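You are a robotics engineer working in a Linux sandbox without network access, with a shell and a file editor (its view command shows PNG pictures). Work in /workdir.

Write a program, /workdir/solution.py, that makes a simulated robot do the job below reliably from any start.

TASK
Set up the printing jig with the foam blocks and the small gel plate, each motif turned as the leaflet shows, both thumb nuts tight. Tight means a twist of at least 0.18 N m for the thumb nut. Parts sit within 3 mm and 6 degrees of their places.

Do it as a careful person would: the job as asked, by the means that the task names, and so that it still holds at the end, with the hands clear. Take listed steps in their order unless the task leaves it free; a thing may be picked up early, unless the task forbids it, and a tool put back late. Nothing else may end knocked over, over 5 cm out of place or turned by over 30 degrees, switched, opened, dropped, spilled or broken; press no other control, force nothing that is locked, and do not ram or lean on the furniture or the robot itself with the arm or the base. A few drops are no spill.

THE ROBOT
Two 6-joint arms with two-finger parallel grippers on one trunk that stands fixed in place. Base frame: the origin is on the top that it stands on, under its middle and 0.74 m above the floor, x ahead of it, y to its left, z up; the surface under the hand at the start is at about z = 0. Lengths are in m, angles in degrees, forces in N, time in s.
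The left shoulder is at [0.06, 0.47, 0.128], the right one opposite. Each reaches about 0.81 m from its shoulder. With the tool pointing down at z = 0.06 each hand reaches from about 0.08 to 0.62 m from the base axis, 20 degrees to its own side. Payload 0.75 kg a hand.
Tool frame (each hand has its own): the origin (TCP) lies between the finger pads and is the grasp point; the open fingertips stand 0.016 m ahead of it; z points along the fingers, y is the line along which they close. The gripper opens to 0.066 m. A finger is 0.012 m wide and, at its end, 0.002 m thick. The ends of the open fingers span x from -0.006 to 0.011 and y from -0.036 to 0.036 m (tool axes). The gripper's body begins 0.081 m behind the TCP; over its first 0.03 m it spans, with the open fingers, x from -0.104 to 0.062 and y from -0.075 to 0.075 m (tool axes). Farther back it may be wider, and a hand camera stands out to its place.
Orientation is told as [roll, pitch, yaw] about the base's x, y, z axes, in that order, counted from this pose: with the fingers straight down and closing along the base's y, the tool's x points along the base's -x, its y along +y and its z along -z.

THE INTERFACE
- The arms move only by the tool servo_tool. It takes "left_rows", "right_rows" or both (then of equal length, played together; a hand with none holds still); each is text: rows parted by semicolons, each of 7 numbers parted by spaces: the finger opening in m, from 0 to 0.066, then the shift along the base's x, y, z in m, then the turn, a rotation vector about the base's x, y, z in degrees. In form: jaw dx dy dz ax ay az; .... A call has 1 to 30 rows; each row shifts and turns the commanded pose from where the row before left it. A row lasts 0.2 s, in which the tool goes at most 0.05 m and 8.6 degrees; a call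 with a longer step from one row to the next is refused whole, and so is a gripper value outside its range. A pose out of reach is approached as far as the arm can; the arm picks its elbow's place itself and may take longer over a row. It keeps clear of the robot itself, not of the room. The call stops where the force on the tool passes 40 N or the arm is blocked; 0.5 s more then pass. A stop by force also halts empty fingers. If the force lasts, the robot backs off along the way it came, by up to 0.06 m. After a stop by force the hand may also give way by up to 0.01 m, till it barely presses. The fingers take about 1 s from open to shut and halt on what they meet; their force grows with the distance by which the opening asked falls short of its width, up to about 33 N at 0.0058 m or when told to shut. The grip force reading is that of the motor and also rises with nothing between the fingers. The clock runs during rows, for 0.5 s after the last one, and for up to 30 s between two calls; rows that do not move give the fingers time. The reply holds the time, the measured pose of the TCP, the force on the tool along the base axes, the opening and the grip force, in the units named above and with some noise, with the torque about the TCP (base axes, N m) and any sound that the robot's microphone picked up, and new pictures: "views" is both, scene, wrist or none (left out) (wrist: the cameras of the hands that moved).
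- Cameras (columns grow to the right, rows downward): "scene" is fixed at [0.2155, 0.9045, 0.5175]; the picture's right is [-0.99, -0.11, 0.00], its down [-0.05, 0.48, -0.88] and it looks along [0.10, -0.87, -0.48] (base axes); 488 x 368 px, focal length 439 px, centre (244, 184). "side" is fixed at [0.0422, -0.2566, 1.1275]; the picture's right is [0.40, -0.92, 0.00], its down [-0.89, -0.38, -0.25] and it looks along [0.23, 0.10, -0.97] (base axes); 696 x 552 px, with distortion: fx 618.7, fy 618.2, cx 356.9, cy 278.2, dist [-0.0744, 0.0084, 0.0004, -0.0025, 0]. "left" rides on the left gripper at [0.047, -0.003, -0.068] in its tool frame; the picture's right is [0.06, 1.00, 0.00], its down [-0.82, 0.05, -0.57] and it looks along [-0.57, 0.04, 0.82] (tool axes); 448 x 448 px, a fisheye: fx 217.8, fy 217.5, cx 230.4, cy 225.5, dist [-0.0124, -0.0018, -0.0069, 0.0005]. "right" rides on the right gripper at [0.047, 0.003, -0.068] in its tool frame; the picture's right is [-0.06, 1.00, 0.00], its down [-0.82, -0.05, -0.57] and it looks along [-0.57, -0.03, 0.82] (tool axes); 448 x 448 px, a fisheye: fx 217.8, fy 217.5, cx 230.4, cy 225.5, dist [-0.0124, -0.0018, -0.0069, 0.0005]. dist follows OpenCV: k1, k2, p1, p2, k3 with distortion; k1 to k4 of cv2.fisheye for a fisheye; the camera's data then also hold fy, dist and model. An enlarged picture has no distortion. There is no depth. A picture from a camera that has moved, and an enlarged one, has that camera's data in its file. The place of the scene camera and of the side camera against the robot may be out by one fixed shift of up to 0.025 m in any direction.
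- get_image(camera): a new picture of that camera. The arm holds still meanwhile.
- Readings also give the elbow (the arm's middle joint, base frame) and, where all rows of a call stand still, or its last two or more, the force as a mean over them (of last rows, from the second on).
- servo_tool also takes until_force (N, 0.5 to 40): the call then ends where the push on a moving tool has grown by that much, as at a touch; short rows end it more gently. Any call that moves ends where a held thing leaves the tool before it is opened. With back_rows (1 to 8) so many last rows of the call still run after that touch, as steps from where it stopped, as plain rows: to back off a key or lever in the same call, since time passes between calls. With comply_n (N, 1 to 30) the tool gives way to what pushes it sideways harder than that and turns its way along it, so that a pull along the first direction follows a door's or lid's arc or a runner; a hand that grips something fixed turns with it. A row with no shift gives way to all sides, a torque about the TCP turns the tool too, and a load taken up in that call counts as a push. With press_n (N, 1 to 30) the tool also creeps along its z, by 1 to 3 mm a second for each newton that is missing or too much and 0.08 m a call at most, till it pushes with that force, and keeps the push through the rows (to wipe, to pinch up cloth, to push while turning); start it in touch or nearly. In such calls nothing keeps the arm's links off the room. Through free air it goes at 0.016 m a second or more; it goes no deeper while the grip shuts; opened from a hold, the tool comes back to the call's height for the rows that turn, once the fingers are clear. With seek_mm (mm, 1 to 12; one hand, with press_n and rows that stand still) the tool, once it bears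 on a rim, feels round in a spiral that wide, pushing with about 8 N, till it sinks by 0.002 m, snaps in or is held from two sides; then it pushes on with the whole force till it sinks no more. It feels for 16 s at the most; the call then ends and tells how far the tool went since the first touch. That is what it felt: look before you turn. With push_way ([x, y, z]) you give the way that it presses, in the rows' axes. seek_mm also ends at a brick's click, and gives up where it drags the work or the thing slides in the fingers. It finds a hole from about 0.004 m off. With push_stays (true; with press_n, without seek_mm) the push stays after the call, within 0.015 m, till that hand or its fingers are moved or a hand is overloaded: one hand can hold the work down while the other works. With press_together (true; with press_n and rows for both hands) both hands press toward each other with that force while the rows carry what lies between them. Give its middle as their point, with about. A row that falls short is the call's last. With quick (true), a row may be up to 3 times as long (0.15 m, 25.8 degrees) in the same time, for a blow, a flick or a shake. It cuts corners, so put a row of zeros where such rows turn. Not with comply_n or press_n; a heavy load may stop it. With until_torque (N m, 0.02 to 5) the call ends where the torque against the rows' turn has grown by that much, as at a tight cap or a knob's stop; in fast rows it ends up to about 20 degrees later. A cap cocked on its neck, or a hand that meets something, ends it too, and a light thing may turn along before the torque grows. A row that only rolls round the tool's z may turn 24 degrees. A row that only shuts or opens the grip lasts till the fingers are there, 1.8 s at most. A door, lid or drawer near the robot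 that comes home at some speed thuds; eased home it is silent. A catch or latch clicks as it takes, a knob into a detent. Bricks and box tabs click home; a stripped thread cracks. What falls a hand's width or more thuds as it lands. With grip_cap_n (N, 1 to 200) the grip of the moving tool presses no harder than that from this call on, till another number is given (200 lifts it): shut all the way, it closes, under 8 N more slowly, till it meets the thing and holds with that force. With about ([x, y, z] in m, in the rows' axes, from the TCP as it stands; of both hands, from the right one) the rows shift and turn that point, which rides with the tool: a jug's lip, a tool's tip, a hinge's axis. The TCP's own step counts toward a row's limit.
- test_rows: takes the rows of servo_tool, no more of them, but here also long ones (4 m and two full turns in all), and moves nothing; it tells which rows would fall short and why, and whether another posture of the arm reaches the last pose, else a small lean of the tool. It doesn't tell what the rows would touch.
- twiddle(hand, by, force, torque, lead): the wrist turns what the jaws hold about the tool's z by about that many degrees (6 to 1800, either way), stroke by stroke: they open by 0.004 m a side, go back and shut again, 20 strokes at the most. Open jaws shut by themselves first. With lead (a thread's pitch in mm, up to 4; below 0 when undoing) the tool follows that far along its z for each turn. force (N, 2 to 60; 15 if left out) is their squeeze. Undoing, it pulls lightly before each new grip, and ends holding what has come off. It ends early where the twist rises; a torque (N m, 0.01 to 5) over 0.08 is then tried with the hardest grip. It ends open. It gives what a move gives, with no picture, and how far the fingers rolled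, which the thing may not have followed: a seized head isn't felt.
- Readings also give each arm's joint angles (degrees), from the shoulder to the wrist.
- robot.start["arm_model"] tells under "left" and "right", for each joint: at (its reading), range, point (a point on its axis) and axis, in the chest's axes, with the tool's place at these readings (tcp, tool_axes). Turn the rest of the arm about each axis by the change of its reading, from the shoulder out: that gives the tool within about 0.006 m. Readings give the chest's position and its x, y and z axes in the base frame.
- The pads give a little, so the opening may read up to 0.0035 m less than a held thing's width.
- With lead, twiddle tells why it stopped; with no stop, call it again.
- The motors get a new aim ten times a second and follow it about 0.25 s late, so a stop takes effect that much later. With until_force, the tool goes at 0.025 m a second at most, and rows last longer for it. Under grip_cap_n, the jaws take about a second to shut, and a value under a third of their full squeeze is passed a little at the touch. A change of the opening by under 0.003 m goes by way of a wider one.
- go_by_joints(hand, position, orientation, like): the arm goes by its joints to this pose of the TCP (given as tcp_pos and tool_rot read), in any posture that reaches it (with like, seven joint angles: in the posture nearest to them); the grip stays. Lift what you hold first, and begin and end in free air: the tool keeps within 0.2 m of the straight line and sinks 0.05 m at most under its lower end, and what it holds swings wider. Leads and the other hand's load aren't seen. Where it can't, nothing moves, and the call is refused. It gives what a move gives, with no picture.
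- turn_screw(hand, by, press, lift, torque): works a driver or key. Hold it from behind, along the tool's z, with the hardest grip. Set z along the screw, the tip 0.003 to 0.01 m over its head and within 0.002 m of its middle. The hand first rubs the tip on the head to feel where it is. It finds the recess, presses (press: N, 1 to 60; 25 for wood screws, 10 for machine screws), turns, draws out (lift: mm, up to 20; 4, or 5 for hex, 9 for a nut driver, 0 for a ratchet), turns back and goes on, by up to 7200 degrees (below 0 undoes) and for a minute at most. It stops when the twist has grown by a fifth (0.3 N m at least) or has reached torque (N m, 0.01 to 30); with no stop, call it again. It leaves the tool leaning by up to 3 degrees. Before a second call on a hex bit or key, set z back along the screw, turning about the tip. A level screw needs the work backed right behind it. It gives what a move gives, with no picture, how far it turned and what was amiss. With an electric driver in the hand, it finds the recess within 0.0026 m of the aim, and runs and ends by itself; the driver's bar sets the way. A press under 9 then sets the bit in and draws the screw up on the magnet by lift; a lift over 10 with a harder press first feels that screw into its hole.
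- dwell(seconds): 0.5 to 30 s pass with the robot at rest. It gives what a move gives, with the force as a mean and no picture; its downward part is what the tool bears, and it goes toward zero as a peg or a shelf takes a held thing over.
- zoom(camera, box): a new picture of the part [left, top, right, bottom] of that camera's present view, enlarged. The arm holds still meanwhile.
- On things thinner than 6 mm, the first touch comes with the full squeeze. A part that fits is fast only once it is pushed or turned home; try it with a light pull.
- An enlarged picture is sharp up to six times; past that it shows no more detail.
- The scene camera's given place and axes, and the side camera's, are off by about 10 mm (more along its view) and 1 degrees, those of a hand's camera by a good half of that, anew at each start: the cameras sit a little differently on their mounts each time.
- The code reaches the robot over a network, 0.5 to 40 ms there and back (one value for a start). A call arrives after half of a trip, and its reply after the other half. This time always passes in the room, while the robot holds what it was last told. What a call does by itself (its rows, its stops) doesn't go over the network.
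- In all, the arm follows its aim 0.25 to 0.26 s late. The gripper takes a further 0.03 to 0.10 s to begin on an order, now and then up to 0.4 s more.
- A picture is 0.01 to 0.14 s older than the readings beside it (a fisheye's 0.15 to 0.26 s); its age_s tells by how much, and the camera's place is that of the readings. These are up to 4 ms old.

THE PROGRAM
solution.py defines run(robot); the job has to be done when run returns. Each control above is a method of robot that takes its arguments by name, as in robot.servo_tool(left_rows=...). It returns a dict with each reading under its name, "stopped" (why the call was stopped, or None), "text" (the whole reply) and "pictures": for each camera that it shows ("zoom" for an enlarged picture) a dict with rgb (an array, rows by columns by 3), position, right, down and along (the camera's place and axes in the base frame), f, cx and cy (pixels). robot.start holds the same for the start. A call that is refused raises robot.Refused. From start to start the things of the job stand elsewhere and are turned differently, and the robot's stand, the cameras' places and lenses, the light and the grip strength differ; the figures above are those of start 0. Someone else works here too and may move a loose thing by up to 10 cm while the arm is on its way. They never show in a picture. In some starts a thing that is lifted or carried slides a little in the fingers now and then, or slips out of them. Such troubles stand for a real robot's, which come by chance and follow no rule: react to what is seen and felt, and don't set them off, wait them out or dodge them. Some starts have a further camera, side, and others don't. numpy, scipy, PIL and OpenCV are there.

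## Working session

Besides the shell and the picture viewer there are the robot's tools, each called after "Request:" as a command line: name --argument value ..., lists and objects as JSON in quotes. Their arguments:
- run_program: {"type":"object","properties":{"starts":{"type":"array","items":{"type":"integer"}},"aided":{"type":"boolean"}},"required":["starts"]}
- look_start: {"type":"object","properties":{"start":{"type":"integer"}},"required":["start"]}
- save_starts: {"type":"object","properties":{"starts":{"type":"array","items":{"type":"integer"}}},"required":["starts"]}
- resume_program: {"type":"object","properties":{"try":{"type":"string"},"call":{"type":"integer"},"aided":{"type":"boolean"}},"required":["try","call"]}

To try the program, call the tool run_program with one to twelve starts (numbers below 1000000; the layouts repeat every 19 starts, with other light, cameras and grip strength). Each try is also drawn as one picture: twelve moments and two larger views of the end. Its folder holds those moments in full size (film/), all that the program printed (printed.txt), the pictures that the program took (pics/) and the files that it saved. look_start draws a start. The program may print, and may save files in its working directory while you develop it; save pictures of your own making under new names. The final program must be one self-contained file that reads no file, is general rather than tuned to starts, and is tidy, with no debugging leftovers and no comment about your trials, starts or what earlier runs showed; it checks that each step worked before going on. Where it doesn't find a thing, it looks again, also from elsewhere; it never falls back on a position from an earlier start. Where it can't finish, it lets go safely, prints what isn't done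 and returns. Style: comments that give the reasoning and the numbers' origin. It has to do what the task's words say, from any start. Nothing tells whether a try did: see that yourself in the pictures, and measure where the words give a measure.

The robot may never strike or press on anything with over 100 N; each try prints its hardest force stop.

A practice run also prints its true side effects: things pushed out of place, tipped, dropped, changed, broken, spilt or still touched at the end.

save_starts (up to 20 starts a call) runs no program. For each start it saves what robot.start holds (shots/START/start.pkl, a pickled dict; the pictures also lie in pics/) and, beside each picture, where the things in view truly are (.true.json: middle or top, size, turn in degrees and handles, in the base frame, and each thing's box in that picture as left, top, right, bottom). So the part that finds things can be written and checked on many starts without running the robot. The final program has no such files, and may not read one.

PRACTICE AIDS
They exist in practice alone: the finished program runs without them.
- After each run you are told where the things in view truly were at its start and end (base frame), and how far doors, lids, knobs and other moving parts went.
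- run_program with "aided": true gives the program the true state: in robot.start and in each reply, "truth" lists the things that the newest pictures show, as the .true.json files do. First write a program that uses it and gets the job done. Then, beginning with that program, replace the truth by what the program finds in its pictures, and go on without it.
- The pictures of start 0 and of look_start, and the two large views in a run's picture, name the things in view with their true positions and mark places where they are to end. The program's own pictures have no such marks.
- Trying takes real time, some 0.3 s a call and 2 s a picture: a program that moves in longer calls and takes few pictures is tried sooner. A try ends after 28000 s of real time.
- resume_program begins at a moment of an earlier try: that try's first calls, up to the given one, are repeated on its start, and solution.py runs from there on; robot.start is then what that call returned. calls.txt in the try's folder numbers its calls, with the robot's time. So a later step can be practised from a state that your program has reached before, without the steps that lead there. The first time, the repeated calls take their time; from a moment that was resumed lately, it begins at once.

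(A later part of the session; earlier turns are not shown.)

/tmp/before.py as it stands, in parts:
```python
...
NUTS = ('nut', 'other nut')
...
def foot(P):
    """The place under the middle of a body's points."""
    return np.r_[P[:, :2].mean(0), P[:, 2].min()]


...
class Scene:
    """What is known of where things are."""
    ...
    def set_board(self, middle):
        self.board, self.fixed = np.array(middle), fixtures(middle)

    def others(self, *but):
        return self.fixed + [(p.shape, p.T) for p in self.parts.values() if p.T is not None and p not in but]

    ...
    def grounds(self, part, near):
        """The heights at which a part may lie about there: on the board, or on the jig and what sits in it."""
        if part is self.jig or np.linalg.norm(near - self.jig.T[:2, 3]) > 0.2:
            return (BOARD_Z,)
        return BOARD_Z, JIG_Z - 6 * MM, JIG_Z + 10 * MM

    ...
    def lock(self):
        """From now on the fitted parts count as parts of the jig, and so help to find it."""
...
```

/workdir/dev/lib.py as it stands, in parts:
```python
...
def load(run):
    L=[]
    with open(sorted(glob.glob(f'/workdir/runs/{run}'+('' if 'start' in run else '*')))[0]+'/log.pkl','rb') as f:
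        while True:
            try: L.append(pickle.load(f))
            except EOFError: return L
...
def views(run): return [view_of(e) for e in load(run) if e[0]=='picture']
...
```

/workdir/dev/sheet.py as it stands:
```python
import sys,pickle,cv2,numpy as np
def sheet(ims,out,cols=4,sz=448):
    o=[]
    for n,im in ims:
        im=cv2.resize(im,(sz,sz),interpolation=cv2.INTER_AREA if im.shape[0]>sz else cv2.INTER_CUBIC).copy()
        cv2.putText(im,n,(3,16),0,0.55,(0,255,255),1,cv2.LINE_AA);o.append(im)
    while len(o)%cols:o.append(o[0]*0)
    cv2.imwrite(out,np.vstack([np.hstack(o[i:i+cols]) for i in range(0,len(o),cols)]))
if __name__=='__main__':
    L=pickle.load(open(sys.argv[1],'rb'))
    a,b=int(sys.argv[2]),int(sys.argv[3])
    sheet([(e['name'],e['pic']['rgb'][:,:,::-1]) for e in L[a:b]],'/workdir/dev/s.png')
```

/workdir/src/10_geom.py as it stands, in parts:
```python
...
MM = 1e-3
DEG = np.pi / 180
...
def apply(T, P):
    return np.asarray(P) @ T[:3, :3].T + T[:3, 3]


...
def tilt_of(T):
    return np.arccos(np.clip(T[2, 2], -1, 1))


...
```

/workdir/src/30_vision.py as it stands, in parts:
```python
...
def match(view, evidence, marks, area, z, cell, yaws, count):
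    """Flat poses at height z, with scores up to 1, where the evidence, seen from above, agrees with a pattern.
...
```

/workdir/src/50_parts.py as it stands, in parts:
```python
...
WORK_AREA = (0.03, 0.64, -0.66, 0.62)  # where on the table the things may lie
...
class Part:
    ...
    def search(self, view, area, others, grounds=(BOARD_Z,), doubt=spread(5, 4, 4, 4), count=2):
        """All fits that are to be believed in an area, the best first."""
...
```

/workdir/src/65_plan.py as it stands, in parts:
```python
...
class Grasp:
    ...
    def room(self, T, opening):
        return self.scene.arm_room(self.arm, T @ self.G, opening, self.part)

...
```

```bash
cd /workdir; awk -F'[][ ]' '$2>=480 && $2<=800' runs/042_start94/say.txt | grep -v -E "settle|doubt|  turn" | cut -c1-175
```

```text
[485 900s p75] NUT 44 0.78 [ 0.24 -0.17 -0.35] [ 0.27 -0.02] expected 0.00
[489 906s p75] grip [ 1.04 -0.71  0.11] width 23.70
[499 924s p76] NUT 44 0.68 [-0.09 -0.19  0.25] [0.16 0.  ] expected 0.00
[502 931s p77] spot other nut 0 []
[504 939s p78] spot other nut 0 []
[507 952s p79] spot other nut 0 []
[509 960s p80] spot other nut 0 []
[511 967s p81] spot other nut 0 []
[513 971s p82] spot other nut 0 []
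[515 974s p83] spot other nut 0 []
[517 978s p84] spot other nut 1 (array([ 437.97, -166.58,   28.75]), 0, 1, np.float64(0.77))
[517 978s p84] plan other nut ('right', 300, 0, 8) 71.27 [240.  20.  22.]
[521 989s p86] spot other nut 0 []
[523 996s p87] spot other nut 0 []
[526 1005s p88] spot other nut 0 []
[528 1013s p89] spot other nut 0 []
[530 1019s p90] spot other nut 0 []
[532 1022s p91] spot other nut 0 []
[534 1026s p92] spot other nut 1 (array([ 437.88, -168.27,   29.02]), 0, 1, np.float64(0.75))
[534 1026s p92] plan other nut ('right', 300, 0, 8) 71.34 [240.  20.  22.]
[538 1039s p94] spot other nut 0 []
[540 1047s p95] spot other nut 0 []
[543 1056s p96] spot other nut 0 []
[545 1065s p97] spot other nut 0 []
[547 1071s p98] spot other nut 0 []
[549 1075s p99] spot other nut 0 []
[551 1080s p100] spot other nut 1 (array([ 437.41, -168.63,   28.86]), 0, 1, np.float64(0.78))
[551 1080s p100] plan other nut ('right', 300, 0, 8) 71.79 [240.  20.  22.]
[555 1092s p102] spot other nut 1 (array([ 535.98, -128.32,   40.21]), 0, 2, np.float64(0.65))
[557 1098s p103] spot other nut 0 []
[559 1103s p104] spot other nut 1 (array([ 457.2 , -108.93,   18.46]), 89, 96, np.float64(0.7))
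[559 1103s p104] SETBACK no grasp gets at the other nut
[561 1114s p105] spot other nut 1 (array([ 537.23, -129.92,   32.26]), 2, 92, np.float64(0.67))
[561 1114s p105] SETBACK no grasp gets at the other nut
[561 1114s p105] plan raking other nut right [-0.97  0.26  0.  ] 90 [-0.26  0.    0.97] [ 537.05 -123.65   44.69] 0
[564 1130s p105] raked [ 0.47  0.05 -8.4 ]
[567 1137s p106] spot other nut 0 []
[569 1144s p107] spot other nut 0 []
[572 1155s p108] spot other nut 0 []
[574 1163s p109] spot other nut 0 []
[576 1168s p110] spot other nut 0 []
[578 1172s p111] spot other nut 0 []
[580 1176s p112] spot other nut 1 (array([ 437.74, -168.5 ,   28.68]), 0, 1, np.float64(0.75))
[580 1176s p112] plan other nut ('right', 300, 0, 8) 91.48 [240.  20.  22.]
[584 1188s p114] spot other nut 0 []
[586 1197s p115] spot other nut 1 (array([ 537.96, -129.25,   32.74]), 2, 92, np.float64(0.66))
[588 1203s p116] spot other nut 0 []
[590 1209s p117] spot other nut 3 (array([ 456.57, -149.52,   18.93]), 89, 97, np.float64(0.78))
[590 1209s p117] SETBACK no grasp gets at the other nut
[590 1209s p117] plan raking other nut right [0.71 0.71 0.  ] 90 [-0.   -0.26  0.97] [ 455.34 -149.44   32.08] 0
[593 1228s p117] raked [ -1.56  -1.9  -10.68]
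[596 1234s p118] spot other nut 0 []
[598 1242s p119] spot other nut 0 []
[601 1251s p120] spot other nut 0 []
[603 1259s p121] spot other nut 0 []
[605 1265s p122] spot other nut 0 []
[607 1268s p123] spot other nut 0 []
[609 1272s p124] spot other nut 1 (array([ 443.65, -167.72,   26.55]), 119, 93, np.float64(0.67))
[611 1276s p125] spot other nut 0 []
[613 1283s p126] spot other nut 1 (array([ 537.61, -129.5 ,   32.59]), 2, 93, np.float64(0.66))
[613 1283s p126] SETBACK no grasp gets at the other nut
[613 1283s p126] plan raking other nut right [-0.97  0.26  0.  ] 90 [-0.26  0.    0.97] [ 537.37 -123.23   45.1 ] 0
[615 1296s p126] raked [ 0.87 -0.32 -9.34]
[618 1304s p127] spot other nut 0 []
[620 1310s p128] spot other nut 0 []
[623 1321s p129] spot other nut 0 []
[625 1328s p130] spot other nut 0 []
[627 1334s p131] spot other nut 0 []
[629 1338s p132] spot other nut 0 []
[631 1342s p133] spot other nut 1 (array([ 437.6 , -168.45,   28.93]), 0, 1, np.float64(0.77))
[631 1342s p133] plan other nut ('right', 300, 5, 8) 106.62 [240.  20.  22.]
[635 1354s p135] spot other nut 0 []
[637 1362s p136] spot other nut 0 []
[640 1371s p137] spot other nut 0 []
[642 1378s p138] spot other nut 0 []
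[644 1384s p139] spot other nut 0 []
[646 1387s p140] spot other nut 0 []
[648 1391s p141] spot other nut 1 (array([ 437.68, -170.03,   29.83]), 0, 1, np.float64(0.71))
[648 1391s p141] plan other nut ('right', 120, -5, 8) 96.99 [240.  20.  22.]
[652 1405s p143] spot other nut 0 []
[654 1412s p144] spot other nut 1 (array([ 538.29, -129.39,   32.2 ]), 4, 92, np.float64(0.66))
[656 1418s p145] spot other nut 0 []
[658 1424s p146] spot other nut 3 (array([ 456.41, -150.13,   18.44]), 91, 96, np.float64(0.77))
[658 1424s p146] SETBACK no grasp gets at the other nut
[658 1424s p146] plan raking other nut right [0.87 0.5  0.  ] 90 [-0.   -0.26  0.97] [ 455.17 -150.19   31.49] 0
[661 1442s p146] raked [ -1.57  -1.02 -10.22]
[664 1448s p147] spot other nut 0 []
[666 1456s p148] spot other nut 1 (array([ 287.48, -352.25,   60.07]), 120, 47, np.float64(0.71))
[666 1456s p148] plan righting ('right', np.float64(269.91770293270025), -5, 4) 47.14 0 [ 300. -240.   22.]
[668 1465s p149] seen other nut [-47.14  -0.12  -0.43] [-32.75  17.64 -78.87] tilt 0.00 z 19.32 0.04
[668 1465s p149] plan other nut ('right', 270, 0, 8) 87.01 [240.  40.  22.]
[670 1473s p150] seen other nut [0.   0.   0.02] [ 0.37 -1.53  1.61] tilt 0.00 z 20.93 0.04
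[673 1478s p150] grip [-1.11  0.85 -1.21] width 24.00
[675 1483s p151] hold other nut 31 0.67 [-0.19  0.15 -0.01] [-0.73 -0.83  0.04] tip in part [ 0.75 -0.33 -6.85] w 24.00
[678 1488s p151] plan other nut ('left', 0, -5, 8) 44.50 True
[681 1498s p152] seen other nut [0. 0. 0.] [ 0.77 -0.75 -0.23] tilt 0.00 z 21.77 0.04
[684 1504s p152] grip [-0.43 -1.65 -0.7 ] width 24.10
[686 1508s p153] hold other nut 30 0.73 [ 0.01  1.43 -0.01] [ 0.42 -1.1  -0.23] tip in part [ 0.8   1.1  -6.99] w 24.10
[686 1508s p153] stud 0 0.00 [0. 0. 0.]
[688 1509s p154] hold other nut 30 0.78 [ 0.02  1.05 -0.02] [-0.04 -0.04  0.1 ] tip in part [ 0.96  1.14 -7.07] w 24.10
[688 1509s p154] stud 0 0.00 [0. 0. 0.]
[690 1511s p155] hold other nut 30 0.80 [ 0.05  0.57 -0.02] [ 0.02 -0.01  0.04] tip in part [ 1.01  1.14 -7.11] w 24.10
[690 1511s p155] stud 0 0.00 [0. 0. 0.]
[692 1513s p156] hold other nut 30 0.78 [ 0.04  0.37 -0.02] [-0.1   0.01  0.18] tip in part [ 1.15  1.13 -7.28] w 24.10
[692 1513s p156] stud 3 0.57 [ 0.67 -0.    0.  ]
[702 1526s p156] ON STUD -0.70 0 [-2.9  -0.26 12.88] [-1.77 -0.22  6.55] [-3.68 -0.    6.62]
[703 1527s p156] pull 3.99 w 24.10
[706 1532s p157] hold other nut 30 0.77 [ 0.03  0.71 -0.02] [-0.01 -0.04  0.05] tip in part [ 1.25  1.16 -7.31] w 24.10
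[706 1532s p157] stud 0 0.00 [0. 0. 0.]
[708 1534s p158] hold other nut 30 0.78 [ 0.01  0.32 -0.02] [ 0.15  0.02 -0.11] tip in part [ 1.14  1.14 -7.19] w 24.10
[708 1534s p158] stud 0 0.00 [0. 0. 0.]
[710 1536s p159] hold other nut 30 0.80 [ 0.01  0.34 -0.02] [-0.02  0.04  0.09] tip in part [ 1.21  1.1  -7.27] w 24.10
[710 1536s p159] stud 0 0.00 [0. 0. 0.]
[712 1538s p160] hold other nut 31 0.77 [ 0.07  0.08 -0.03] [ 0.13 -0.09 -0.19] tip in part [ 1.09  1.18 -7.08] w 24.10
[712 1538s p160] stud 0 0.00 [0. 0. 0.]
[722 1550s p160] ON STUD -1.40 0 [-2.86  0.77 11.43] [-3.34 -1.02  6.1 ] [-3.74  0.77  6.23]
[723 1551s p160] pull 0.76 w 24.00
[726 1555s p160] screw ('left', 0, -10, 8) 148
[730 1565s p162] spot other nut 1 (array([437.06,   9.68,  52.46]), 2, 48, np.float64(0.73))
[730 1565s p162] NUT 44 0.15 [15.09  2.47 -0.37] [-4.13 46.86] expected 6.00
[730 1565s p162] plan righting ('right', np.float64(93.22265020995712), 5, 4) 47.69 0 [ 300. -240.   22.]
[733 1579s p163] seen other nut [-0.59  0.02  0.  ] [ 0.75  0.87 -1.99] tilt 47.11 z 51.73 0.04
[738 1587s p163] grip [0.41 1.44 0.34] width 24.70
[739 1588s p163] pull 5.62 w 24.70
[741 1594s p164] hold other nut 31 0.64 [ 0.07 -0.02  0.12] [0.9  2.35 0.11] tip in part [-0.86 -3.26 -9.35] w 24.70
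[744 1599s p164] plan other nut ('right', 0, 0, 8) 95.50 [220. -40.  22.]
[746 1607s p165] seen other nut [0. 0. 0.] [-1.37  0.95 -1.21] tilt 0.00 z 20.79 0.04
[750 1614s p165] grip [0.71 0.47 0.5 ] width 23.70
[752 1620s p166] hold other nut 29 0.64 [ 0.14 -0.04  0.  ] [ 0.44 -1.3  -0.01] tip in part [-1.19  1.28 -8.48] w 23.70
[755 1625s p166] plan other nut ('left', 150, -5, 8) 55.50 True
[758 1637s p167] seen other nut [0. 0. 0.] [-2.67 -1.91 -0.8 ] tilt 0.00 z 21.20 0.04
[761 1642s p167] grip [-0.52 -1.61  0.12] width 23.50
[763 1649s p168] hold other nut 30 0.72 [-0.66 -1.27 -0.01] [1.43 0.37 0.96] tip in part [-2.71  0.36 -8.94] w 23.50
[763 1649s p168] stud 0 0.00 [0. 0. 0.]
[765 1651s p169] hold other nut 30 0.73 [-0.6  -0.87 -0.02] [0.   0.02 0.19] tip in part [-2.85  0.43 -9.09] w 23.50
[765 1651s p169] stud 0 0.00 [0. 0. 0.]
[767 1652s p170] hold other nut 30 0.73 [-0.55 -0.53 -0.03] [0.05 0.01 0.08] tip in part [-2.99  0.5  -9.14] w 23.50
[767 1652s p170] stud 0 0.00 [0. 0. 0.]
[769 1654s p171] hold other nut 30 0.78 [-0.47 -0.37 -0.02] [-0.09 -0.04  0.02] tip in part [-2.96  0.61 -9.13] w 23.50
[769 1654s p171] stud 0 0.00 [0. 0. 0.]
[778 1664s p171] ON STUD -0.70 0 [-2.14 -0.03  9.2 ] [-1.95 -0.61  6.39] [-4.18 -1.22  6.16]
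[779 1666s p171] pull 7.52 w 23.50
[782 1671s p172] hold other nut 30 0.73 [ 0.26 -0.23  0.03] [-0.06  0.26 -0.42] tip in part [-2.94  0.31 -8.71] w 23.50
[782 1671s p172] stud 26 0.63 [-1.12 -0.3  -0.  ]
[789 1680s p172] ON STUD -1.40 0 [-2.96 -0.37 10.31] [-2.62 -1.11  5.9 ] [-4.87 -0.38  5.9 ]
[790 1681s p172] pull 6.70 w 23.50
[793 1686s p173] hold other nut 30 0.74 [ 0.35 -0.13  0.02] [ 0.22 -0.16  0.27] tip in part [-3.17  0.42 -8.97] w 23.50
[793 1686s p173] stud 26 0.70 [-1.54 -1.09 -0.02]
[800 1695s p173] ON STUD 0 0 [-1.25 -0.27 10.35] [-2.3  -1.45  7.89] [-3.44  0.23  6.88]
```

```bash
cd /workdir; head -30 runs/042_start94/say.txt | cut -c1-170; cat dev/show.py; python3 dev/show.py 042_start94 502,504,507,509,511,513,515,517,666 1
```

```text
[15 38s p7] calibrated left 7 2.04 [-0.   -0.14  0.11 -1.3  -1.01 -0.09] [363.04 -50.67  27.97] -90.45
[38 88s p18] calibrated right 14 1.95 [-1.58 -0.11 -0.1   1.66  3.7   0.55] [360.15 -51.9   28.01] -90.85
[47 104s p22] board [470. -52.]
[47 104s p22] spot frame 3 (array([ 503.24, -452.32,   18.92]), 44, 2, np.float64(0.81))
[47 104s p22] spot heart 2 (array([343.2 , 380.67,  25.39]), -86, 2, np.float64(0.86))
[47 104s p22] spot tree 3 (array([358.11, 223.8 ,  25.56]), 119, 2, np.float64(0.83))
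[47 104s p22] spot house 1 (array([452.31, 458.34,  23.82]), 52, 2, np.float64(0.82))
[47 104s p22] spot fish 6 (array([437.31, 110.77,  24.72]), -82, 3, np.float64(0.85))
[47 104s p22] spot moon 4 (array([535.86, 224.85,  26.49]), 153, 1, np.float64(0.82))
[47 104s p22] spot boat 3 (array([117.37,  38.97,  23.26]), -114, 3, np.float64(0.82))
[47 104s p22] spot gel 3 (array([331. , 293.5,  18.6]), 92, 7, np.float64(0.69))
[47 104s p22] spot bar 5 (array([511.4 , 314.33,  25.19]), 58, 2, np.float64(0.87))
[47 104s p22] spot nut 2 (array([ 245.56, -326.38,   20.16]), 0, 0, np.float64(0.82))
[47 104s p22] spot other nut 0 []
[47 104s p22] plan tree ('left', 180, 20, 8.5) 4.80 True
[50 141s p23]   doubt tree 106 0.01
[52 143s p24] spot tree 1 (array([326.95, 140.48,  24.84]), 117, 3, np.float64(0.84))
[52 143s p24] plan tree ('left', 180, 20, 8.5) 4.80 True
[54 146s p25] seen tree [ 1.25  0.72 -0.55] [ 0.23 -0.91  1.18] tilt 1.13 z 26.06 0.05
[57 152s p25] grip [ 1.24  0.54 -0.43] width 38.90
[59 158s p26] hold tree 88 0.85 [ 0.16 -1.11 -0.16] [1.65 0.96 1.29] tip in part [ 2.17 -0.98 -8.45] w 38.90
[60 160s p26]   at [-3. -3.  6.] -> [-4.5  -3.83  3.78] [-0.1   0.55  0.05] drop 0.75
[61 162s p26]   at [-3.  3.  6.] -> [-3.8   1.21  4.01] [-0.47  0.64 -0.19] drop 0.75
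[62 163s p26]   at [4. 2. 6.] -> [1.31 1.31 3.91] [-0.59  0.73  0.05] drop 0.75
[63 164s p26]   at [ 2.  2. -2.] -> [1.02 1.28 0.68] [-0.38  0.34 -0.16] drop 0.75
[66 167s p27] PLACED tree [0.24 0.14 0.  ] [ 0.64 -1.36  0.01]
[66 167s p27] plan heart ('left', 180, 10, 8.5) 3.59 True
[68 171s p28] seen heart [-1.71  0.34 -0.33] [-0.16  0.78  0.48] tilt 0.44 z 25.90 0.05
[71 176s p28] grip [-0.08 -0.52 -1.05] width 38.60
[73 181s p29] hold heart 85 0.81 [-0.31 -1.17  0.1 ] [0.03 1.18 0.73] tip in part [ 0.99 -1.14 -8.13] w 38.60
"""show.py run call,call,... [scale] : logged pictures with their fits"""
exec(open('/workdir/dev/lib.py').read())
run=sys.argv[1]; want=[int(c) for c in sys.argv[2].split(',')]; sc=float(sys.argv[3]) if len(sys.argv)>3 else 1.2
V=overlays(run); ims=[]
for c in want:
    v=min(V,key=lambda v:abs(v.call-c)); im=drawn(v,3)
    if len(sys.argv)>4:
        l,t,r,b=[3*int(x) for x in sys.argv[4].split(',')]; im=im[t:b,l:r]
    im=cv2.resize(im,None,fx=sc/3,fy=sc/3,interpolation=cv2.INTER_AREA)
    cv2.putText(im,str(v.call),(2,14),0,0.5,(0,255,255)); ims.append(im)
    print(v.call,[(n,se,round(sh,2)) for n,T,se,sh in v.fits])
n=max(1,min(len(ims),1600//ims[0].shape[1]))
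while len(ims)%n: ims.append(ims[0]*0)
cv2.imwrite('/workdir/dev/s.png',np.vstack([np.hstack(ims[i:i+n]) for i in range(0,len(ims),n)]))
502 []
504 []
507 []
509 []
511 []
513 []
515 []
517 []
666 []
```

View /workdir/dev/s.png

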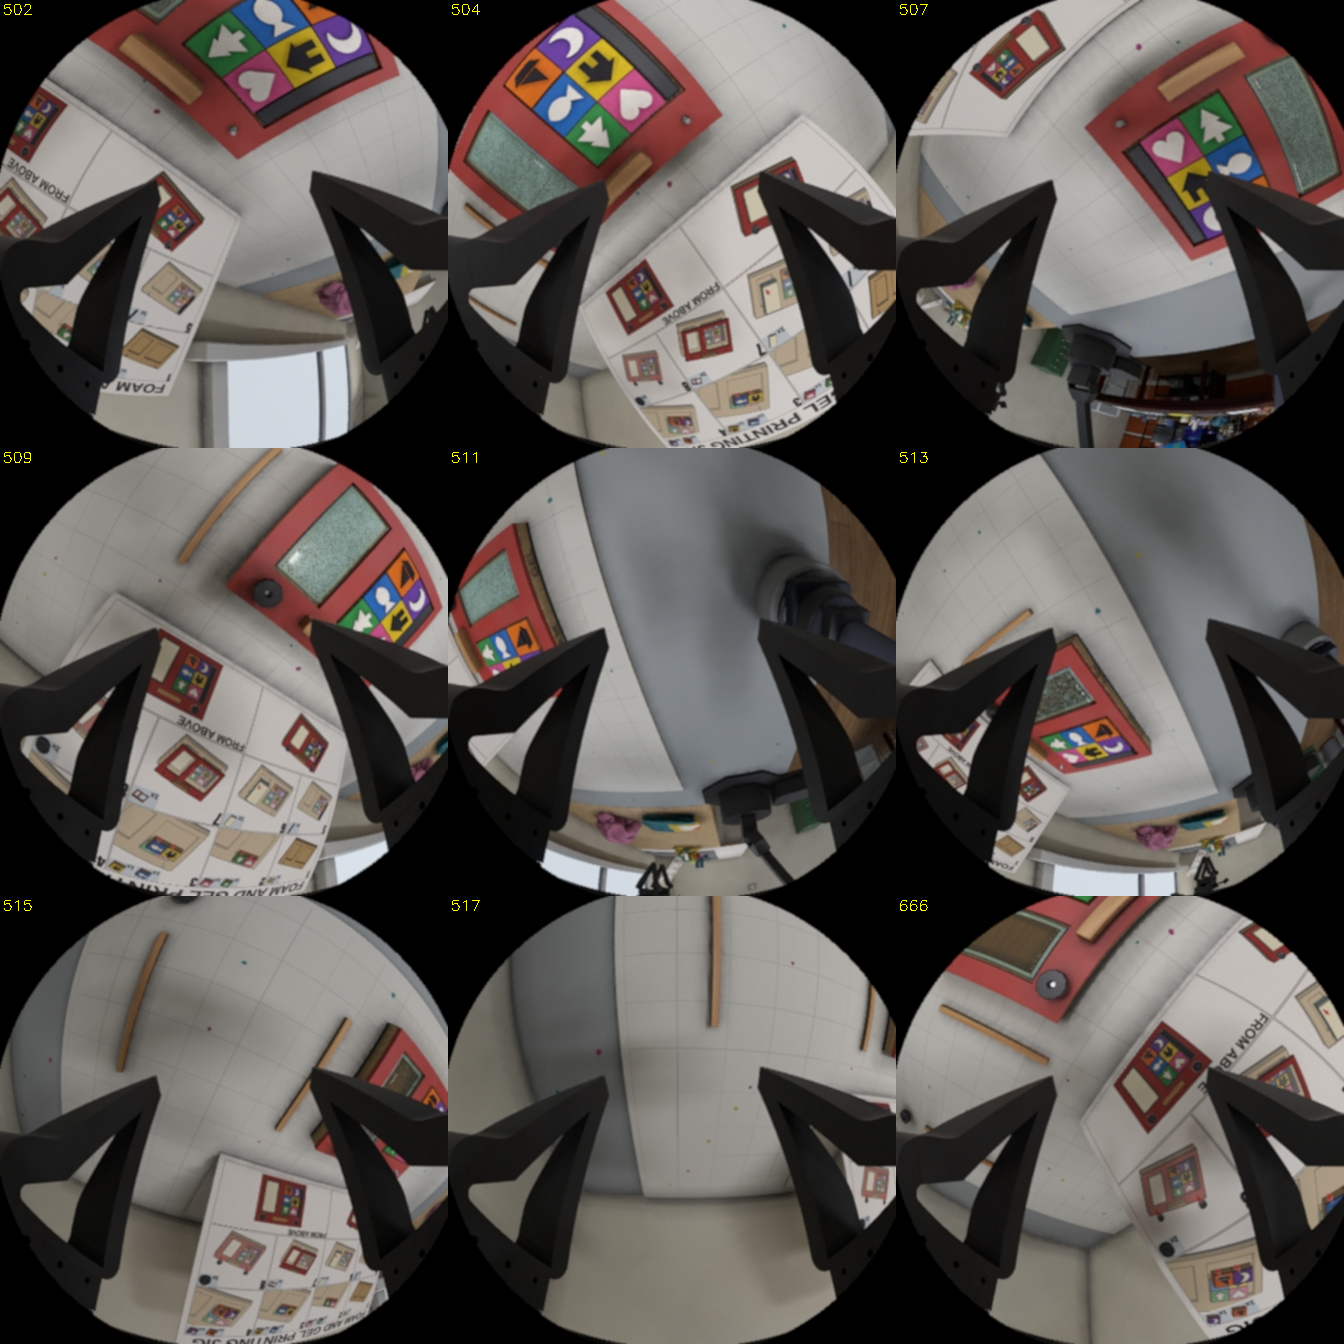

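```bash
cd /workdir; cat dev/lib.py; for d in runs/0{28,29,31,33,34,36,41,42}_*; do n=$(awk -F'[][ ]' '$2>52' $d/say.txt | grep -c -E "spot (nut|other nut|bar)"); m=$(awk -F'[][ ]' '$2<=52' $d/say.txt | grep -E "spot .* 0 \[\]" | awk '{printf "%s,", $5}'); [ "$n" -gt 0 -o -n "$m" ] && echo $d $n missed: $m; done; grep -n "def spot" -A18 src/70_moves.py
```

```text
import glob,pickle,sys,time,os
def log(*a): pass
for _f in sorted(glob.glob('/workdir/src/[1-8]*.py')): exec(compile(open(_f).read(),_f,'exec'))
np.set_printoptions(suppress=True,precision=2,linewidth=190)
sys.path.insert(0,'/workdir/dev')
from sheet import sheet
TRUTH=pickle.load(open('/workdir/dev/truth.pkl','rb'))
class Fake:
    def __init__(s,start): s.start=start
def start_of(s): return pickle.load(open(f'/workdir/shots/{s}/start.pkl','rb'))
def canvas(v,sc=2,mask=True):
    im=v.rgb[:,:,::-1].copy()
    if mask: im[v.clear==0]=im[v.clear==0]//2+np.uint8([60,0,0])
    return cv2.resize(im,None,fx=sc,fy=sc,interpolation=cv2.INTER_CUBIC)
def draw(im,v,shape,T,col=(0,255,0)):
    sc=im.shape[0]/v.rgb.shape[0]
    P=shape.edges((inv(T)@v.eye)[:3,3])[0]
    for u in v.pixels(apply(T,P)):
        if np.all(np.abs(u)<3000): cv2.circle(im,tuple(int(a) for a in np.round(((u+0.5)*sc-0.5)*8)),6,col,-1,cv2.LINE_AA,3)
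    return im
def load(run):
    L=[]
    with open(sorted(glob.glob(f'/workdir/runs/{run}'+('' if 'start' in run else '*')))[0]+'/log.pkl','rb') as f:
        while True:
            try: L.append(pickle.load(f))
            except EOFError: return L
def view_of(e,cal=None):
    hand,p,q,w,off,mount,white=e[3:10]
    a=Arm.__new__(Arm);a.hand,a.q,a.width,a.offsets,a.mount,a.white=hand,q,w,off,mount,white
    if cal: a.offsets,a.mount=cal
    v=a.view(dict(p,rgb=cv2.imdecode(p['rgb'],1)));v.arm=a;v.call=e[2];return v
def views(run): return [view_of(e) for e in load(run) if e[0]=='picture']
NAMES={'jig':'printing jig','frame':'red paper frame','bar':'black lock bar','gel':'small gel plate','heart':'pink heart block','tree':'green tree block','house':'yellow house block','fish':'blue fish block','moon':'purple moon block','boat':'orange boat block'}
def board_of(s): return np.array(TRUTH[s%19].get('white work board',{}).get('centre',[.423,.002])[:2])
def overlays(run,sc=3):
    """pictures with the fits logged after them"""
    out=[];P=make_parts()
    for e in load(run):
        if e[0]=='picture': v=view_of(e);v.fits=[];out.append(v)
        if e[0]=='stud': out[-1].fits.append(('stud',)+tuple(e[4]))
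        if e[0] in('locate','hold') and e[5]: out[-1].fits.append((e[3],)+tuple(e[5]))
    return out
def drawn(v,sc=3):
    im=canvas(v,sc,False);P=make_parts()
    for n,T,se,sh in v.fits: draw(im,v,STUD if n=='stud' else P[n].shape,T,(0,255,0) if n!='jig' else (255,255,0))
    return im
def crop(v,c,im,r=45):
    k=im.shape[0]/448;u=(v.pixels(np.array(c))*k).astype(int);r=int(r*k);im=cv2.copyMakeBorder(im,r,r,r,r,0);return im[max(u[1],0):u[1]+2*r,max(u[0],0):u[0]+2*r]
runs/028_start0 1 missed:
runs/029_start22 2 missed:
runs/029_start25 3 missed:
runs/029_start27 2 missed:
runs/029_start32 0 missed: gel,
runs/029_start37 4 missed: other,
runs/031_start38 16 missed: bar,
runs/031_start41 1 missed:
runs/031_start42 3 missed:
runs/033_start57 6 missed: bar,
runs/033_start58 2 missed:
runs/033_start59 1 missed:
runs/033_start60 19 missed:
runs/034_start65 1 missed:
runs/034_start78 0 missed: gel,
runs/036_start71 25 missed:
runs/041_start82 1 missed:
runs/041_start92 2 missed:
runs/042_start94 67 missed: other,
116:    def spot(self, views, part, grounds=(BOARD_Z,)):
117-        """Take the clearest sighting of a part in these pictures. Tells whether there is one."""
118-        others = self.scene.others(part)
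119-        found = []
120-        for view in views:
121-            for f in part.search(view, WORK_AREA, others, grounds, count=6 if part.colour == 'dark' else 2):
122-                # A near sighting counts for more, and one that floats in the air for less.
123-                floating = self.scene.room(foot(apply(f.T, part.hull))[None], part)
124-                found.append((f.share - np.linalg.norm(f.T[:3, 3] - view.eye[:3, 3]) - 12 * abs(floating), f))
125-        if found:
126-            self.scene.put(part, max(found, key=lambda f: f[0])[1].T)
127-        say('spot', part.name, len(found), found and (part.T[:3, 3] / MM, round(yaw_of(part.T) / DEG), round(tilt_of(part.T) / DEG), round(max(found, key=lambda f: f[0])[1].share, 2)))  #DBG
128-        return bool(found)
129-
130-    def survey(self):
131-        of_jig, of_table = self.calibrate()
132-        self.scene.set_board(find_board(of_jig + of_table))
133-        say('board', self.scene.board / MM)  #DBG
134-        # Coloured parts come first, so that their dark motifs and shadows aren't taken for the dark parts.
```

```bash
cd /workdir; cat > dev/mirage.py <<'E'
exec(open('/workdir/dev/lib.py').read())
import re
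def say(*a): pass
def scene_at(run,call):
    fs=sorted(((int(re.search(r'_(\d+)\.pkl',f)[1]),f) for f in glob.glob(f'/workdir/runs/{run}/state_*.pkl')))
    f=[f for c,f in fs if c<=call][-1]
    S=pickle.load(open(f,'rb')); sc=Scene(); sc.set_board(S['board'])
    for n,T in S['parts'].items(): sc.parts[n].T=T
    sc.fitted=[sc.parts[n] for n in S['fitted']]
    if 'bar' in S['fitted']:
        allf=sc.fitted; sc.fitted=[p for p in allf if p.name not in NUTS]
        for p in sc.fitted: p.T=np.eye(4)
        sc.lock(); sc.fitted=allf
    return sc
if __name__=='__main__':
  for run in sys.argv[1:]:
    V={v.call:v for v in views(run)}
    for l in open(f'/workdir/runs/{run}/say.txt'):
        m=re.match(r'\[(\d+) \S+ \S+ spot (nut|other nut|bar) (\d)',l)
        if not m or int(m[1])<50 or m[3]=='0': continue
        c=int(m[1]); sc=scene_at(run,c); part=sc.parts[m[2]]; v=V.get(c)
        if v is None: continue
        aim=apply(v.arm.tool,(0.015,0,0.14))[:2]
        for f in part.search(v,WORK_AREA,sc.others(part),sc.grounds(part,aim),count=6):
            H=apply(f.T,part.hull)
            fl=sc.room(foot(H)[None],part); pen=sc.room(H,part); d=np.linalg.norm(f.T[:3,3]-v.eye[:3,3])
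            print(run,c,m[2],(f.T[:3,3]/MM).round(),'tilt',round(tilt_of(f.T)/DEG),'seen',f.seen,'share %.2f dist %.2f float %.0f room %.0f score %.2f'%(f.share,d,fl/MM,pen/MM,f.share-d-12*abs(fl)),flush=True)
E
export OMP_NUM_THREADS=1; (python3 dev/mirage.py 042_start94 029_start37 033_start57 029_start25 041_start92 041_start82 > /tmp/m1.txt 2>&1 & python3 dev/mirage.py 036_start71 033_start60 031_start38 031_start42 033_start58 029_start22 029_start27 033_start59 034_start65 031_start41 > /tmp/m2.txt 2>&1; wait); cat /tmp/m1.txt /tmp/m2.txt
```

```text
042_start94 517 other nut [ 438. -167.   29.] tilt 1 seen 21 share 0.77 dist 0.35 float 3 room -3 score 0.39
042_start94 534 other nut [ 438. -168.   29.] tilt 1 seen 21 share 0.75 dist 0.34 float 4 room -1 score 0.36
042_start94 551 other nut [ 437. -169.   29.] tilt 1 seen 21 share 0.78 dist 0.34 float 5 room -1 score 0.38
042_start94 555 other nut [ 536. -128.   40.] tilt 2 seen 38 share 0.65 dist 0.23 float -1 room -7 score 0.42
042_start94 559 other nut [ 457. -109.   18.] tilt 96 seen 30 share 0.70 dist 0.21 float 1 room -4 score 0.48
042_start94 561 other nut [ 537. -130.   32.] tilt 92 seen 39 share 0.67 dist 0.22 float -4 room -10 score 0.40
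042_start94 580 other nut [ 438. -169.   29.] tilt 1 seen 21 share 0.75 dist 0.35 float 4 room -1 score 0.36
042_start94 586 other nut [ 538. -129.   33.] tilt 92 seen 37 share 0.66 dist 0.23 float -4 room -10 score 0.39
042_start94 590 other nut [ 457. -150.   19.] tilt 97 seen 30 share 0.78 dist 0.21 float 1 room -4 score 0.56
042_start94 590 other nut [458. -86.  19.] tilt 97 seen 29 share 0.73 dist 0.21 float 1 room -4 score 0.50
042_start94 590 other nut [ 457. -109.   18.] tilt 97 seen 31 share 0.68 dist 0.21 float 0 room -4 score 0.47
042_start94 609 other nut [ 444. -168.   27.] tilt 93 seen 24 share 0.67 dist 0.35 float 7 room -3 score 0.24
042_start94 613 other nut [ 538. -129.   33.] tilt 93 seen 38 share 0.66 dist 0.22 float -4 room -10 score 0.39
042_start94 631 other nut [ 438. -168.   29.] tilt 1 seen 21 share 0.77 dist 0.35 float 4 room -1 score 0.37
042_start94 648 other nut [ 438. -170.   30.] tilt 1 seen 23 share 0.71 dist 0.34 float 6 room -2 score 0.29
042_start94 654 other nut [ 538. -129.   32.] tilt 92 seen 37 share 0.66 dist 0.23 float -4 room -10 score 0.38
042_start94 658 other nut [ 456. -150.   18.] tilt 96 seen 30 share 0.77 dist 0.21 float 1 room -4 score 0.55
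042_start94 658 other nut [ 457. -106.   18.] tilt 97 seen 30 share 0.71 dist 0.21 float 0 room -4 score 0.50
042_start94 658 other nut [458. -83.  18.] tilt 97 seen 29 share 0.69 dist 0.21 float 0 room -4 score 0.47
042_start94 666 other nut [ 287. -352.   60.] tilt 47 seen 18 share 0.71 dist 0.34 float 25 room 25 score 0.07
042_start94 730 other nut [437.  10.  52.] tilt 48 seen 50 share 0.75 dist 0.19 float -0 room -1 score 0.56
029_start37 388 other nut [392. -81.  49.] tilt 93 seen 40 share 0.65 dist 0.17 float -2 room -2 score 0.46
029_start37 392 other nut [ 247. -400.   30.] tilt 1 seen 54 share 0.76 dist 0.41 float 7 room 7 score 0.26
029_start37 392 other nut [ 257. -369.   41.] tilt 46 seen 44 share 0.69 dist 0.38 float 19 room 19 score 0.09
029_start37 593 other nut [433.  25.  54.] tilt 0 seen 44 share 0.83 dist 0.18 float -1 room 1 score 0.64
033_start57 411 other nut [ 497. -537.   16.] tilt 91 seen 58 share 0.79 dist 0.22 float 4 room 4 score 0.52
029_start25 549 other nut [436.  26.  53.] tilt 1 seen 44 share 0.76 dist 0.18 float 0 room -1 score 0.57
029_start25 584 other nut [436.  27.  54.] tilt 1 seen 44 share 0.74 dist 0.18 float -0 room -1 score 0.56
041_start92 440 other nut [435.  15.  51.] tilt 46 seen 51 share 0.71 dist 0.18 float -1 room -1 score 0.53
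041_start92 442 other nut [435.  15.  53.] tilt 46 seen 53 share 0.72 dist 0.17 float 1 room 1 score 0.53
041_start92 442 other nut [439.  11.  43.] tilt 43 seen 32 share 0.68 dist 0.18 float -1 room -4 score 0.49
041_start82 427 other nut [240.  19.  22.] tilt 1 seen 44 share 0.74 dist 0.21 float 0 room 0 score 0.52
041_start82 427 other nut [239.  17.  32.] tilt 3 seen 44 share 0.70 dist 0.20 float 10 room 10 score 0.37
Traceback (most recent call last):
  File "/workdir/dev/mirage.py", line 21, in <module>
    c=int(m[1]); sc=scene_at(run,c); part=sc.parts[m[2]]; v=V.get(c)
                    ~~~~~~~~^^^^^^^
  File "/workdir/dev/mirage.py", line 6, in scene_at
    f=[f for c,f in fs if c<=call][-1]
      ~~~~~~~~~~~~~~~~~~~~~~~~~~~~^^^^
IndexError: list index out of range
```

```bash
cd /workdir; export OMP_NUM_THREADS=1; ls runs/036_start71; python3 dev/mirage.py 033_start60 031_start38 031_start42 033_start58 029_start22 029_start27 033_start59 034_start65 031_start41 2>&1; grep -E "spot|SETBACK" runs/036_start71/say.txt | tail -32 | cut -c1-140;  python3 dev/show.py 042_start94 517,555,559,561,590,666 1.15
```

```text
calls.txt
film
film.png
log.pkl
pics
printed.txt
say.txt
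solution.py
state_9_302.pkl
033_start60 653 other nut [ 307. -524.   21.] tilt 1 seen 44 share 0.68 dist 0.19 float 5 room 5 score 0.43
033_start60 657 other nut [ 307. -525.   21.] tilt 1 seen 44 share 0.67 dist 0.19 float 5 room 5 score 0.42
033_start60 663 other nut [ 305. -524.   19.] tilt 4 seen 44 share 0.73 dist 0.19 float 3 room 3 score 0.51
033_start60 669 other nut [ 305. -523.   19.] tilt 4 seen 44 share 0.75 dist 0.19 float 3 room 3 score 0.52
033_start60 675 other nut [ 305. -524.   19.] tilt 4 seen 44 share 0.73 dist 0.19 float 3 room 3 score 0.50
033_start60 681 other nut [ 305. -523.   19.] tilt 4 seen 44 share 0.75 dist 0.20 float 3 room 3 score 0.52
033_start60 686 other nut [ 307. -525.   21.] tilt 1 seen 44 share 0.67 dist 0.19 float 5 room 5 score 0.42
033_start60 692 other nut [ 305. -523.   20.] tilt 4 seen 44 share 0.73 dist 0.19 float 3 room 3 score 0.50
033_start60 697 other nut [ 307. -525.   21.] tilt 1 seen 44 share 0.67 dist 0.19 float 5 room 5 score 0.42
033_start60 701 other nut [ 307. -525.   21.] tilt 1 seen 44 share 0.65 dist 0.19 float 5 room 5 score 0.40
033_start60 707 other nut [ 305. -523.   19.] tilt 4 seen 44 share 0.71 dist 0.19 float 2 room 2 score 0.49
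033_start60 714 other nut [ 305. -523.   20.] tilt 5 seen 44 share 0.71 dist 0.20 float 3 room 3 score 0.48
031_start38 183 bar [272. 353.  25.] tilt 1 seen 122 share 0.87 dist 0.21 float -1 room -1 score 0.64
031_start38 465 other nut [ 498. -535.   16.] tilt 90 seen 58 share 0.71 dist 0.22 float 4 room 4 score 0.45
031_start38 469 other nut [ 498. -535.   16.] tilt 90 seen 58 share 0.70 dist 0.22 float 4 room 4 score 0.44
031_start38 473 other nut [ 498. -535.   15.] tilt 90 seen 58 share 0.72 dist 0.22 float 3 room 3 score 0.46
031_start38 477 other nut [ 497. -537.   15.] tilt 90 seen 58 share 0.70 dist 0.22 float 3 room 3 score 0.44
031_start38 481 other nut [ 498. -536.   16.] tilt 90 seen 58 share 0.71 dist 0.22 float 4 room 4 score 0.45
033_start58 143 bar [157. 265.  32.] tilt 4 seen 119 share 0.79 dist 0.30 float 3 room 6 score 0.45
033_start58 143 bar [164. 251.  44.] tilt 8 seen 118 share 0.72 dist 0.28 float 14 room 17 score 0.27
029_start22 560 nut [477. -10.  53.] tilt 2 seen 44 share 0.81 dist 0.18 float 0 room 0 score 0.63
029_start22 600 nut [477.  19.  54.] tilt 2 seen 45 share 0.78 dist 0.18 float 12 room 7 score 0.45
029_start22 600 nut [492.  28.  26.] tilt 42 seen 44 share 0.67 dist 0.21 float 4 room 4 score 0.40
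029_start22 600 nut [521. -40.  21.] tilt 52 seen 32 share 0.74 dist 0.22 float -1 room -1 score 0.50
029_start27 351 nut [202.   7.  54.] tilt 2 seen 44 share 0.73 dist 0.17 float 1 room 1 score 0.55
029_start27 378 nut [203.   7.  54.] tilt 1 seen 44 share 0.76 dist 0.17 float 1 room 0 score 0.58
033_start59 172 bar [426. -33.  39.] tilt 2 seen 62 share 0.82 dist 0.19 float -3 room -3 score 0.59
033_start59 172 bar [422. -42.  55.] tilt 4 seen 75 share 0.70 dist 0.18 float 1 room -7 score 0.51
034_start65 161 bar [96.  7. 39.] tilt 6 seen 102 share 0.63 dist 0.21 float 18 room 18 score 0.22
031_start41 163 bar [225. -39.  24.] tilt 14 seen 122 share 0.80 dist 0.21 float -5 room -5 score 0.52
031_start41 163 bar [218. -37.  17.] tilt 87 seen 122 share 0.84 dist 0.22 float -2 room -2 score 0.60
031_start41 163 bar [230. -39.  59.] tilt 2 seen 122 share 0.68 dist 0.18 float 25 room 25 score 0.20
[262 522s p65] spot nut 2 (array([506.33, -43.27,  22.06]), 0, 0, np.float64(0.75))
[262 522s p65] SETBACK no grasp brings the nut to its place
[264 529s p66] spot nut 0 []
[266 537s p67] spot nut 2 (array([505.83, -40.02,  17.94]), -121, 41, np.float64(0.79))
[266 537s p67] SETBACK no grasp stands the nut up
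[268 545s p68] spot nut 0 []
[270 553s p69] spot nut 2 (array([502.79, -42.19,  22.04]), 0, 175, np.float64(0.76))
[270 553s p69] SETBACK no grasp stands the nut up
[272 563s p70] spot nut 0 []
[274 572s p71] spot nut 2 (array([502.43, -42.67,  22.33]), 0, 174, np.float64(0.77))
[274 572s p71] SETBACK no grasp stands the nut up
[276 582s p72] spot nut 0 []
[278 591s p73] spot nut 1 (array([508.23, -42.13,   7.58]), 0, 173, np.float64(0.75))
[278 591s p73] SETBACK no grasp stands the nut up
[280 604s p74] spot nut 0 []
[282 615s p75] spot nut 3 (array([502.83, -42.9 ,  22.32]), 0, 173, np.float64(0.78))
[282 615s p75] SETBACK no grasp stands the nut up
[284 627s p76] spot nut 0 []
[286 637s p77] spot nut 1 (array([508.37, -42.14,   7.55]), 0, 173, np.float64(0.74))
[286 637s p77] SETBACK no grasp stands the nut up
[288 647s p78] spot nut 0 []
[290 657s p79] spot nut 2 (array([502.69, -42.87,  22.37]), 0, 174, np.float64(0.78))
[290 657s p79] SETBACK no grasp stands the nut up
[292 668s p80] spot nut 0 []
[294 677s p81] spot nut 2 (array([502.64, -42.72,  21.83]), 0, 174, np.float64(0.79))
[294 677s p81] SETBACK no grasp stands the nut up
[296 686s p82] spot nut 0 []
[298 694s p83] spot nut 2 (array([502.22, -42.83,  22.26]), 0, 174, np.float64(0.79))
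[298 694s p83] SETBACK no grasp stands the nut up
[300 703s p84] spot nut 0 []
[302 711s p85] spot nut 1 (array([537.54, -56.47,  54.13]), 179, 91, np.float64(0.65))
[302 711s p85] SETBACK no grasp stands the nut up
517 []
555 []
559 []
561 []
590 []
666 []
```

View /workdir/dev/s.png

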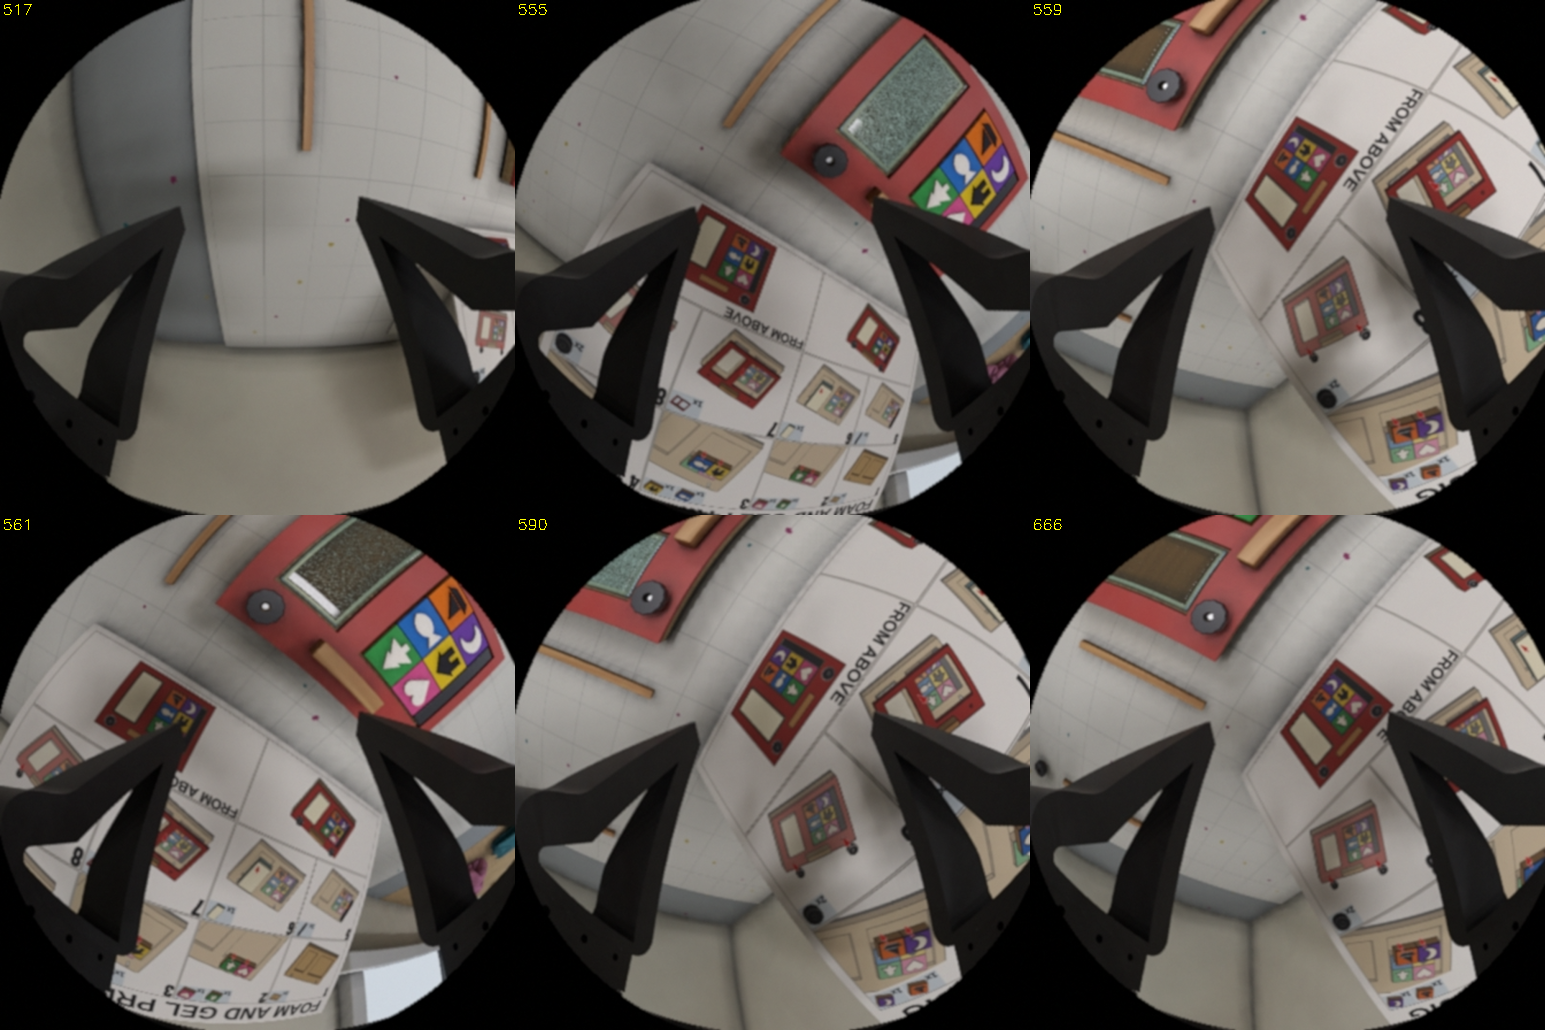

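```bash
cd /workdir; python3 dev/show.py 042_start94 686,688,690,692,763,782 2.6 130,60,330,260; for r in 041 042; do for d in runs/${r}_*; do echo -n "$(basename $d): "; grep -E " stud | pull " $d/say.txt | awk '{if($4=="pull") printf "P%s | ", $5; else printf "%s/%s ", $5,$6}'; echo; done; done
```

```text
686 [('other nut', 30, np.float64(0.73)), ('jig', 541, np.float64(0.72)), ('stud', 0, 0.0)]
688 [('other nut', 30, np.float64(0.78)), ('jig', 575, np.float64(0.75)), ('stud', 0, 0.0)]
690 [('other nut', 30, np.float64(0.8)), ('jig', 564, np.float64(0.73)), ('stud', 0, 0.0)]
692 [('other nut', 30, np.float64(0.78)), ('jig', 544, np.float64(0.72)), ('stud', 3, np.float64(0.57))]
763 [('other nut', 30, np.float64(0.72)), ('jig', 621, np.float64(0.7)), ('stud', 0, 0.0)]
782 [('other nut', 30, np.float64(0.73)), ('jig', 569, np.float64(0.7)), ('stud', 26, np.float64(0.63))]
041_start81: 27/0.58 P0.46 | 27/0.67 P-0.04 | 
041_start82: 27/0.49 27/0.60 P-0.06 | 0/0.00 0/0.00 1/0.81 3/0.61 P0.10 | 
041_start83: 27/0.52 27/0.62 P0.56 | 27/0.81 P0.33 | 
041_start84: 26/0.57 P1.08 | 26/0.62 P1.23 | 
041_start85: 27/0.64 P4.57 | 27/0.61 P5.60 | 27/0.72 P3.07 | 27/0.76 P0.24 | 
041_start86: 27/0.52 27/0.58 P0.58 | 0/0.00 0/0.00 0/0.00 0/0.00 P0.15 | 
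041_start87: 27/0.77 P0.09 | 27/0.74 P0.19 | 
041_start88: 27/0.73 P0.39 | 27/0.74 P1.49 | 
041_start89: 27/0.52 27/0.57 P0.23 | 27/0.76 P0.11 | 
041_start90: 0/0.00 3/0.79 0/0.00 26/0.67 P0.26 | 27/0.52 27/0.83 P0.48 | 
041_start91: 27/0.54 26/0.62 P0.31 | 26/0.61 P0.11 | 
041_start92: 27/0.54 27/0.72 P0.71 | 12/0.43 7/0.48 10/0.74 12/0.60 P1.61 | P6.61 | 4/0.42 11/0.64 10/0.69 6/0.66 P0.04 | 
042_start100: 27/0.60 P0.54 | 27/0.71 P0.11 | 
042_start101: 26/0.54 27/0.69 P6.81 | 27/0.69 P0.33 | 0/0.00 0/0.00 8/0.43 6/0.43 P0.00 | 
042_start102: 26/0.49 27/0.56 P0.37 | 27/0.75 P9.80 | 27/0.64 P8.51 | 27/0.60 P8.12 | 26/0.72 P2.35 | 
042_start103: 27/0.55 27/0.59 P0.02 | 27/0.54 27/0.70 P0.43 | 
042_start104: 26/0.69 P3.57 | 27/0.63 P3.68 | 26/0.53 27/0.76 P2.88 | 27/0.76 P0.53 | 
042_start93: 27/0.59 P0.13 | 27/0.70 P0.25 | 
042_start94: 27/0.53 27/0.58 P0.83 | 0/0.00 0/0.00 0/0.00 3/0.57 P3.99 | 0/0.00 0/0.00 0/0.00 0/0.00 P0.76 | P5.62 | 0/0.00 0/0.00 0/0.00 0/0.00 P7.52 | 26/0.63 P6.70 | 26/0.70 P7.71 | 27/0.61 P-0.01 | 
042_start95: 27/0.68 P0.95 | 27/0.60 P0.56 | 
042_start96: 27/0.65 P0.54 | 27/0.67 P0.31 | 
042_start97: 27/0.69 P0.74 | 27/0.63 P1.20 | 
042_start98: 27/0.53 0/0.00 0/0.00 26/0.62 P0.30 | 27/0.57 P1.65 | 
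042_start99: 0/0.00 0/0.00 0/0.00 0/0.00 P3.32 | 0/0.00 0/0.00 0/0.00 0/0.00 P0.62 | 26/0.60 P2.09 | 
```

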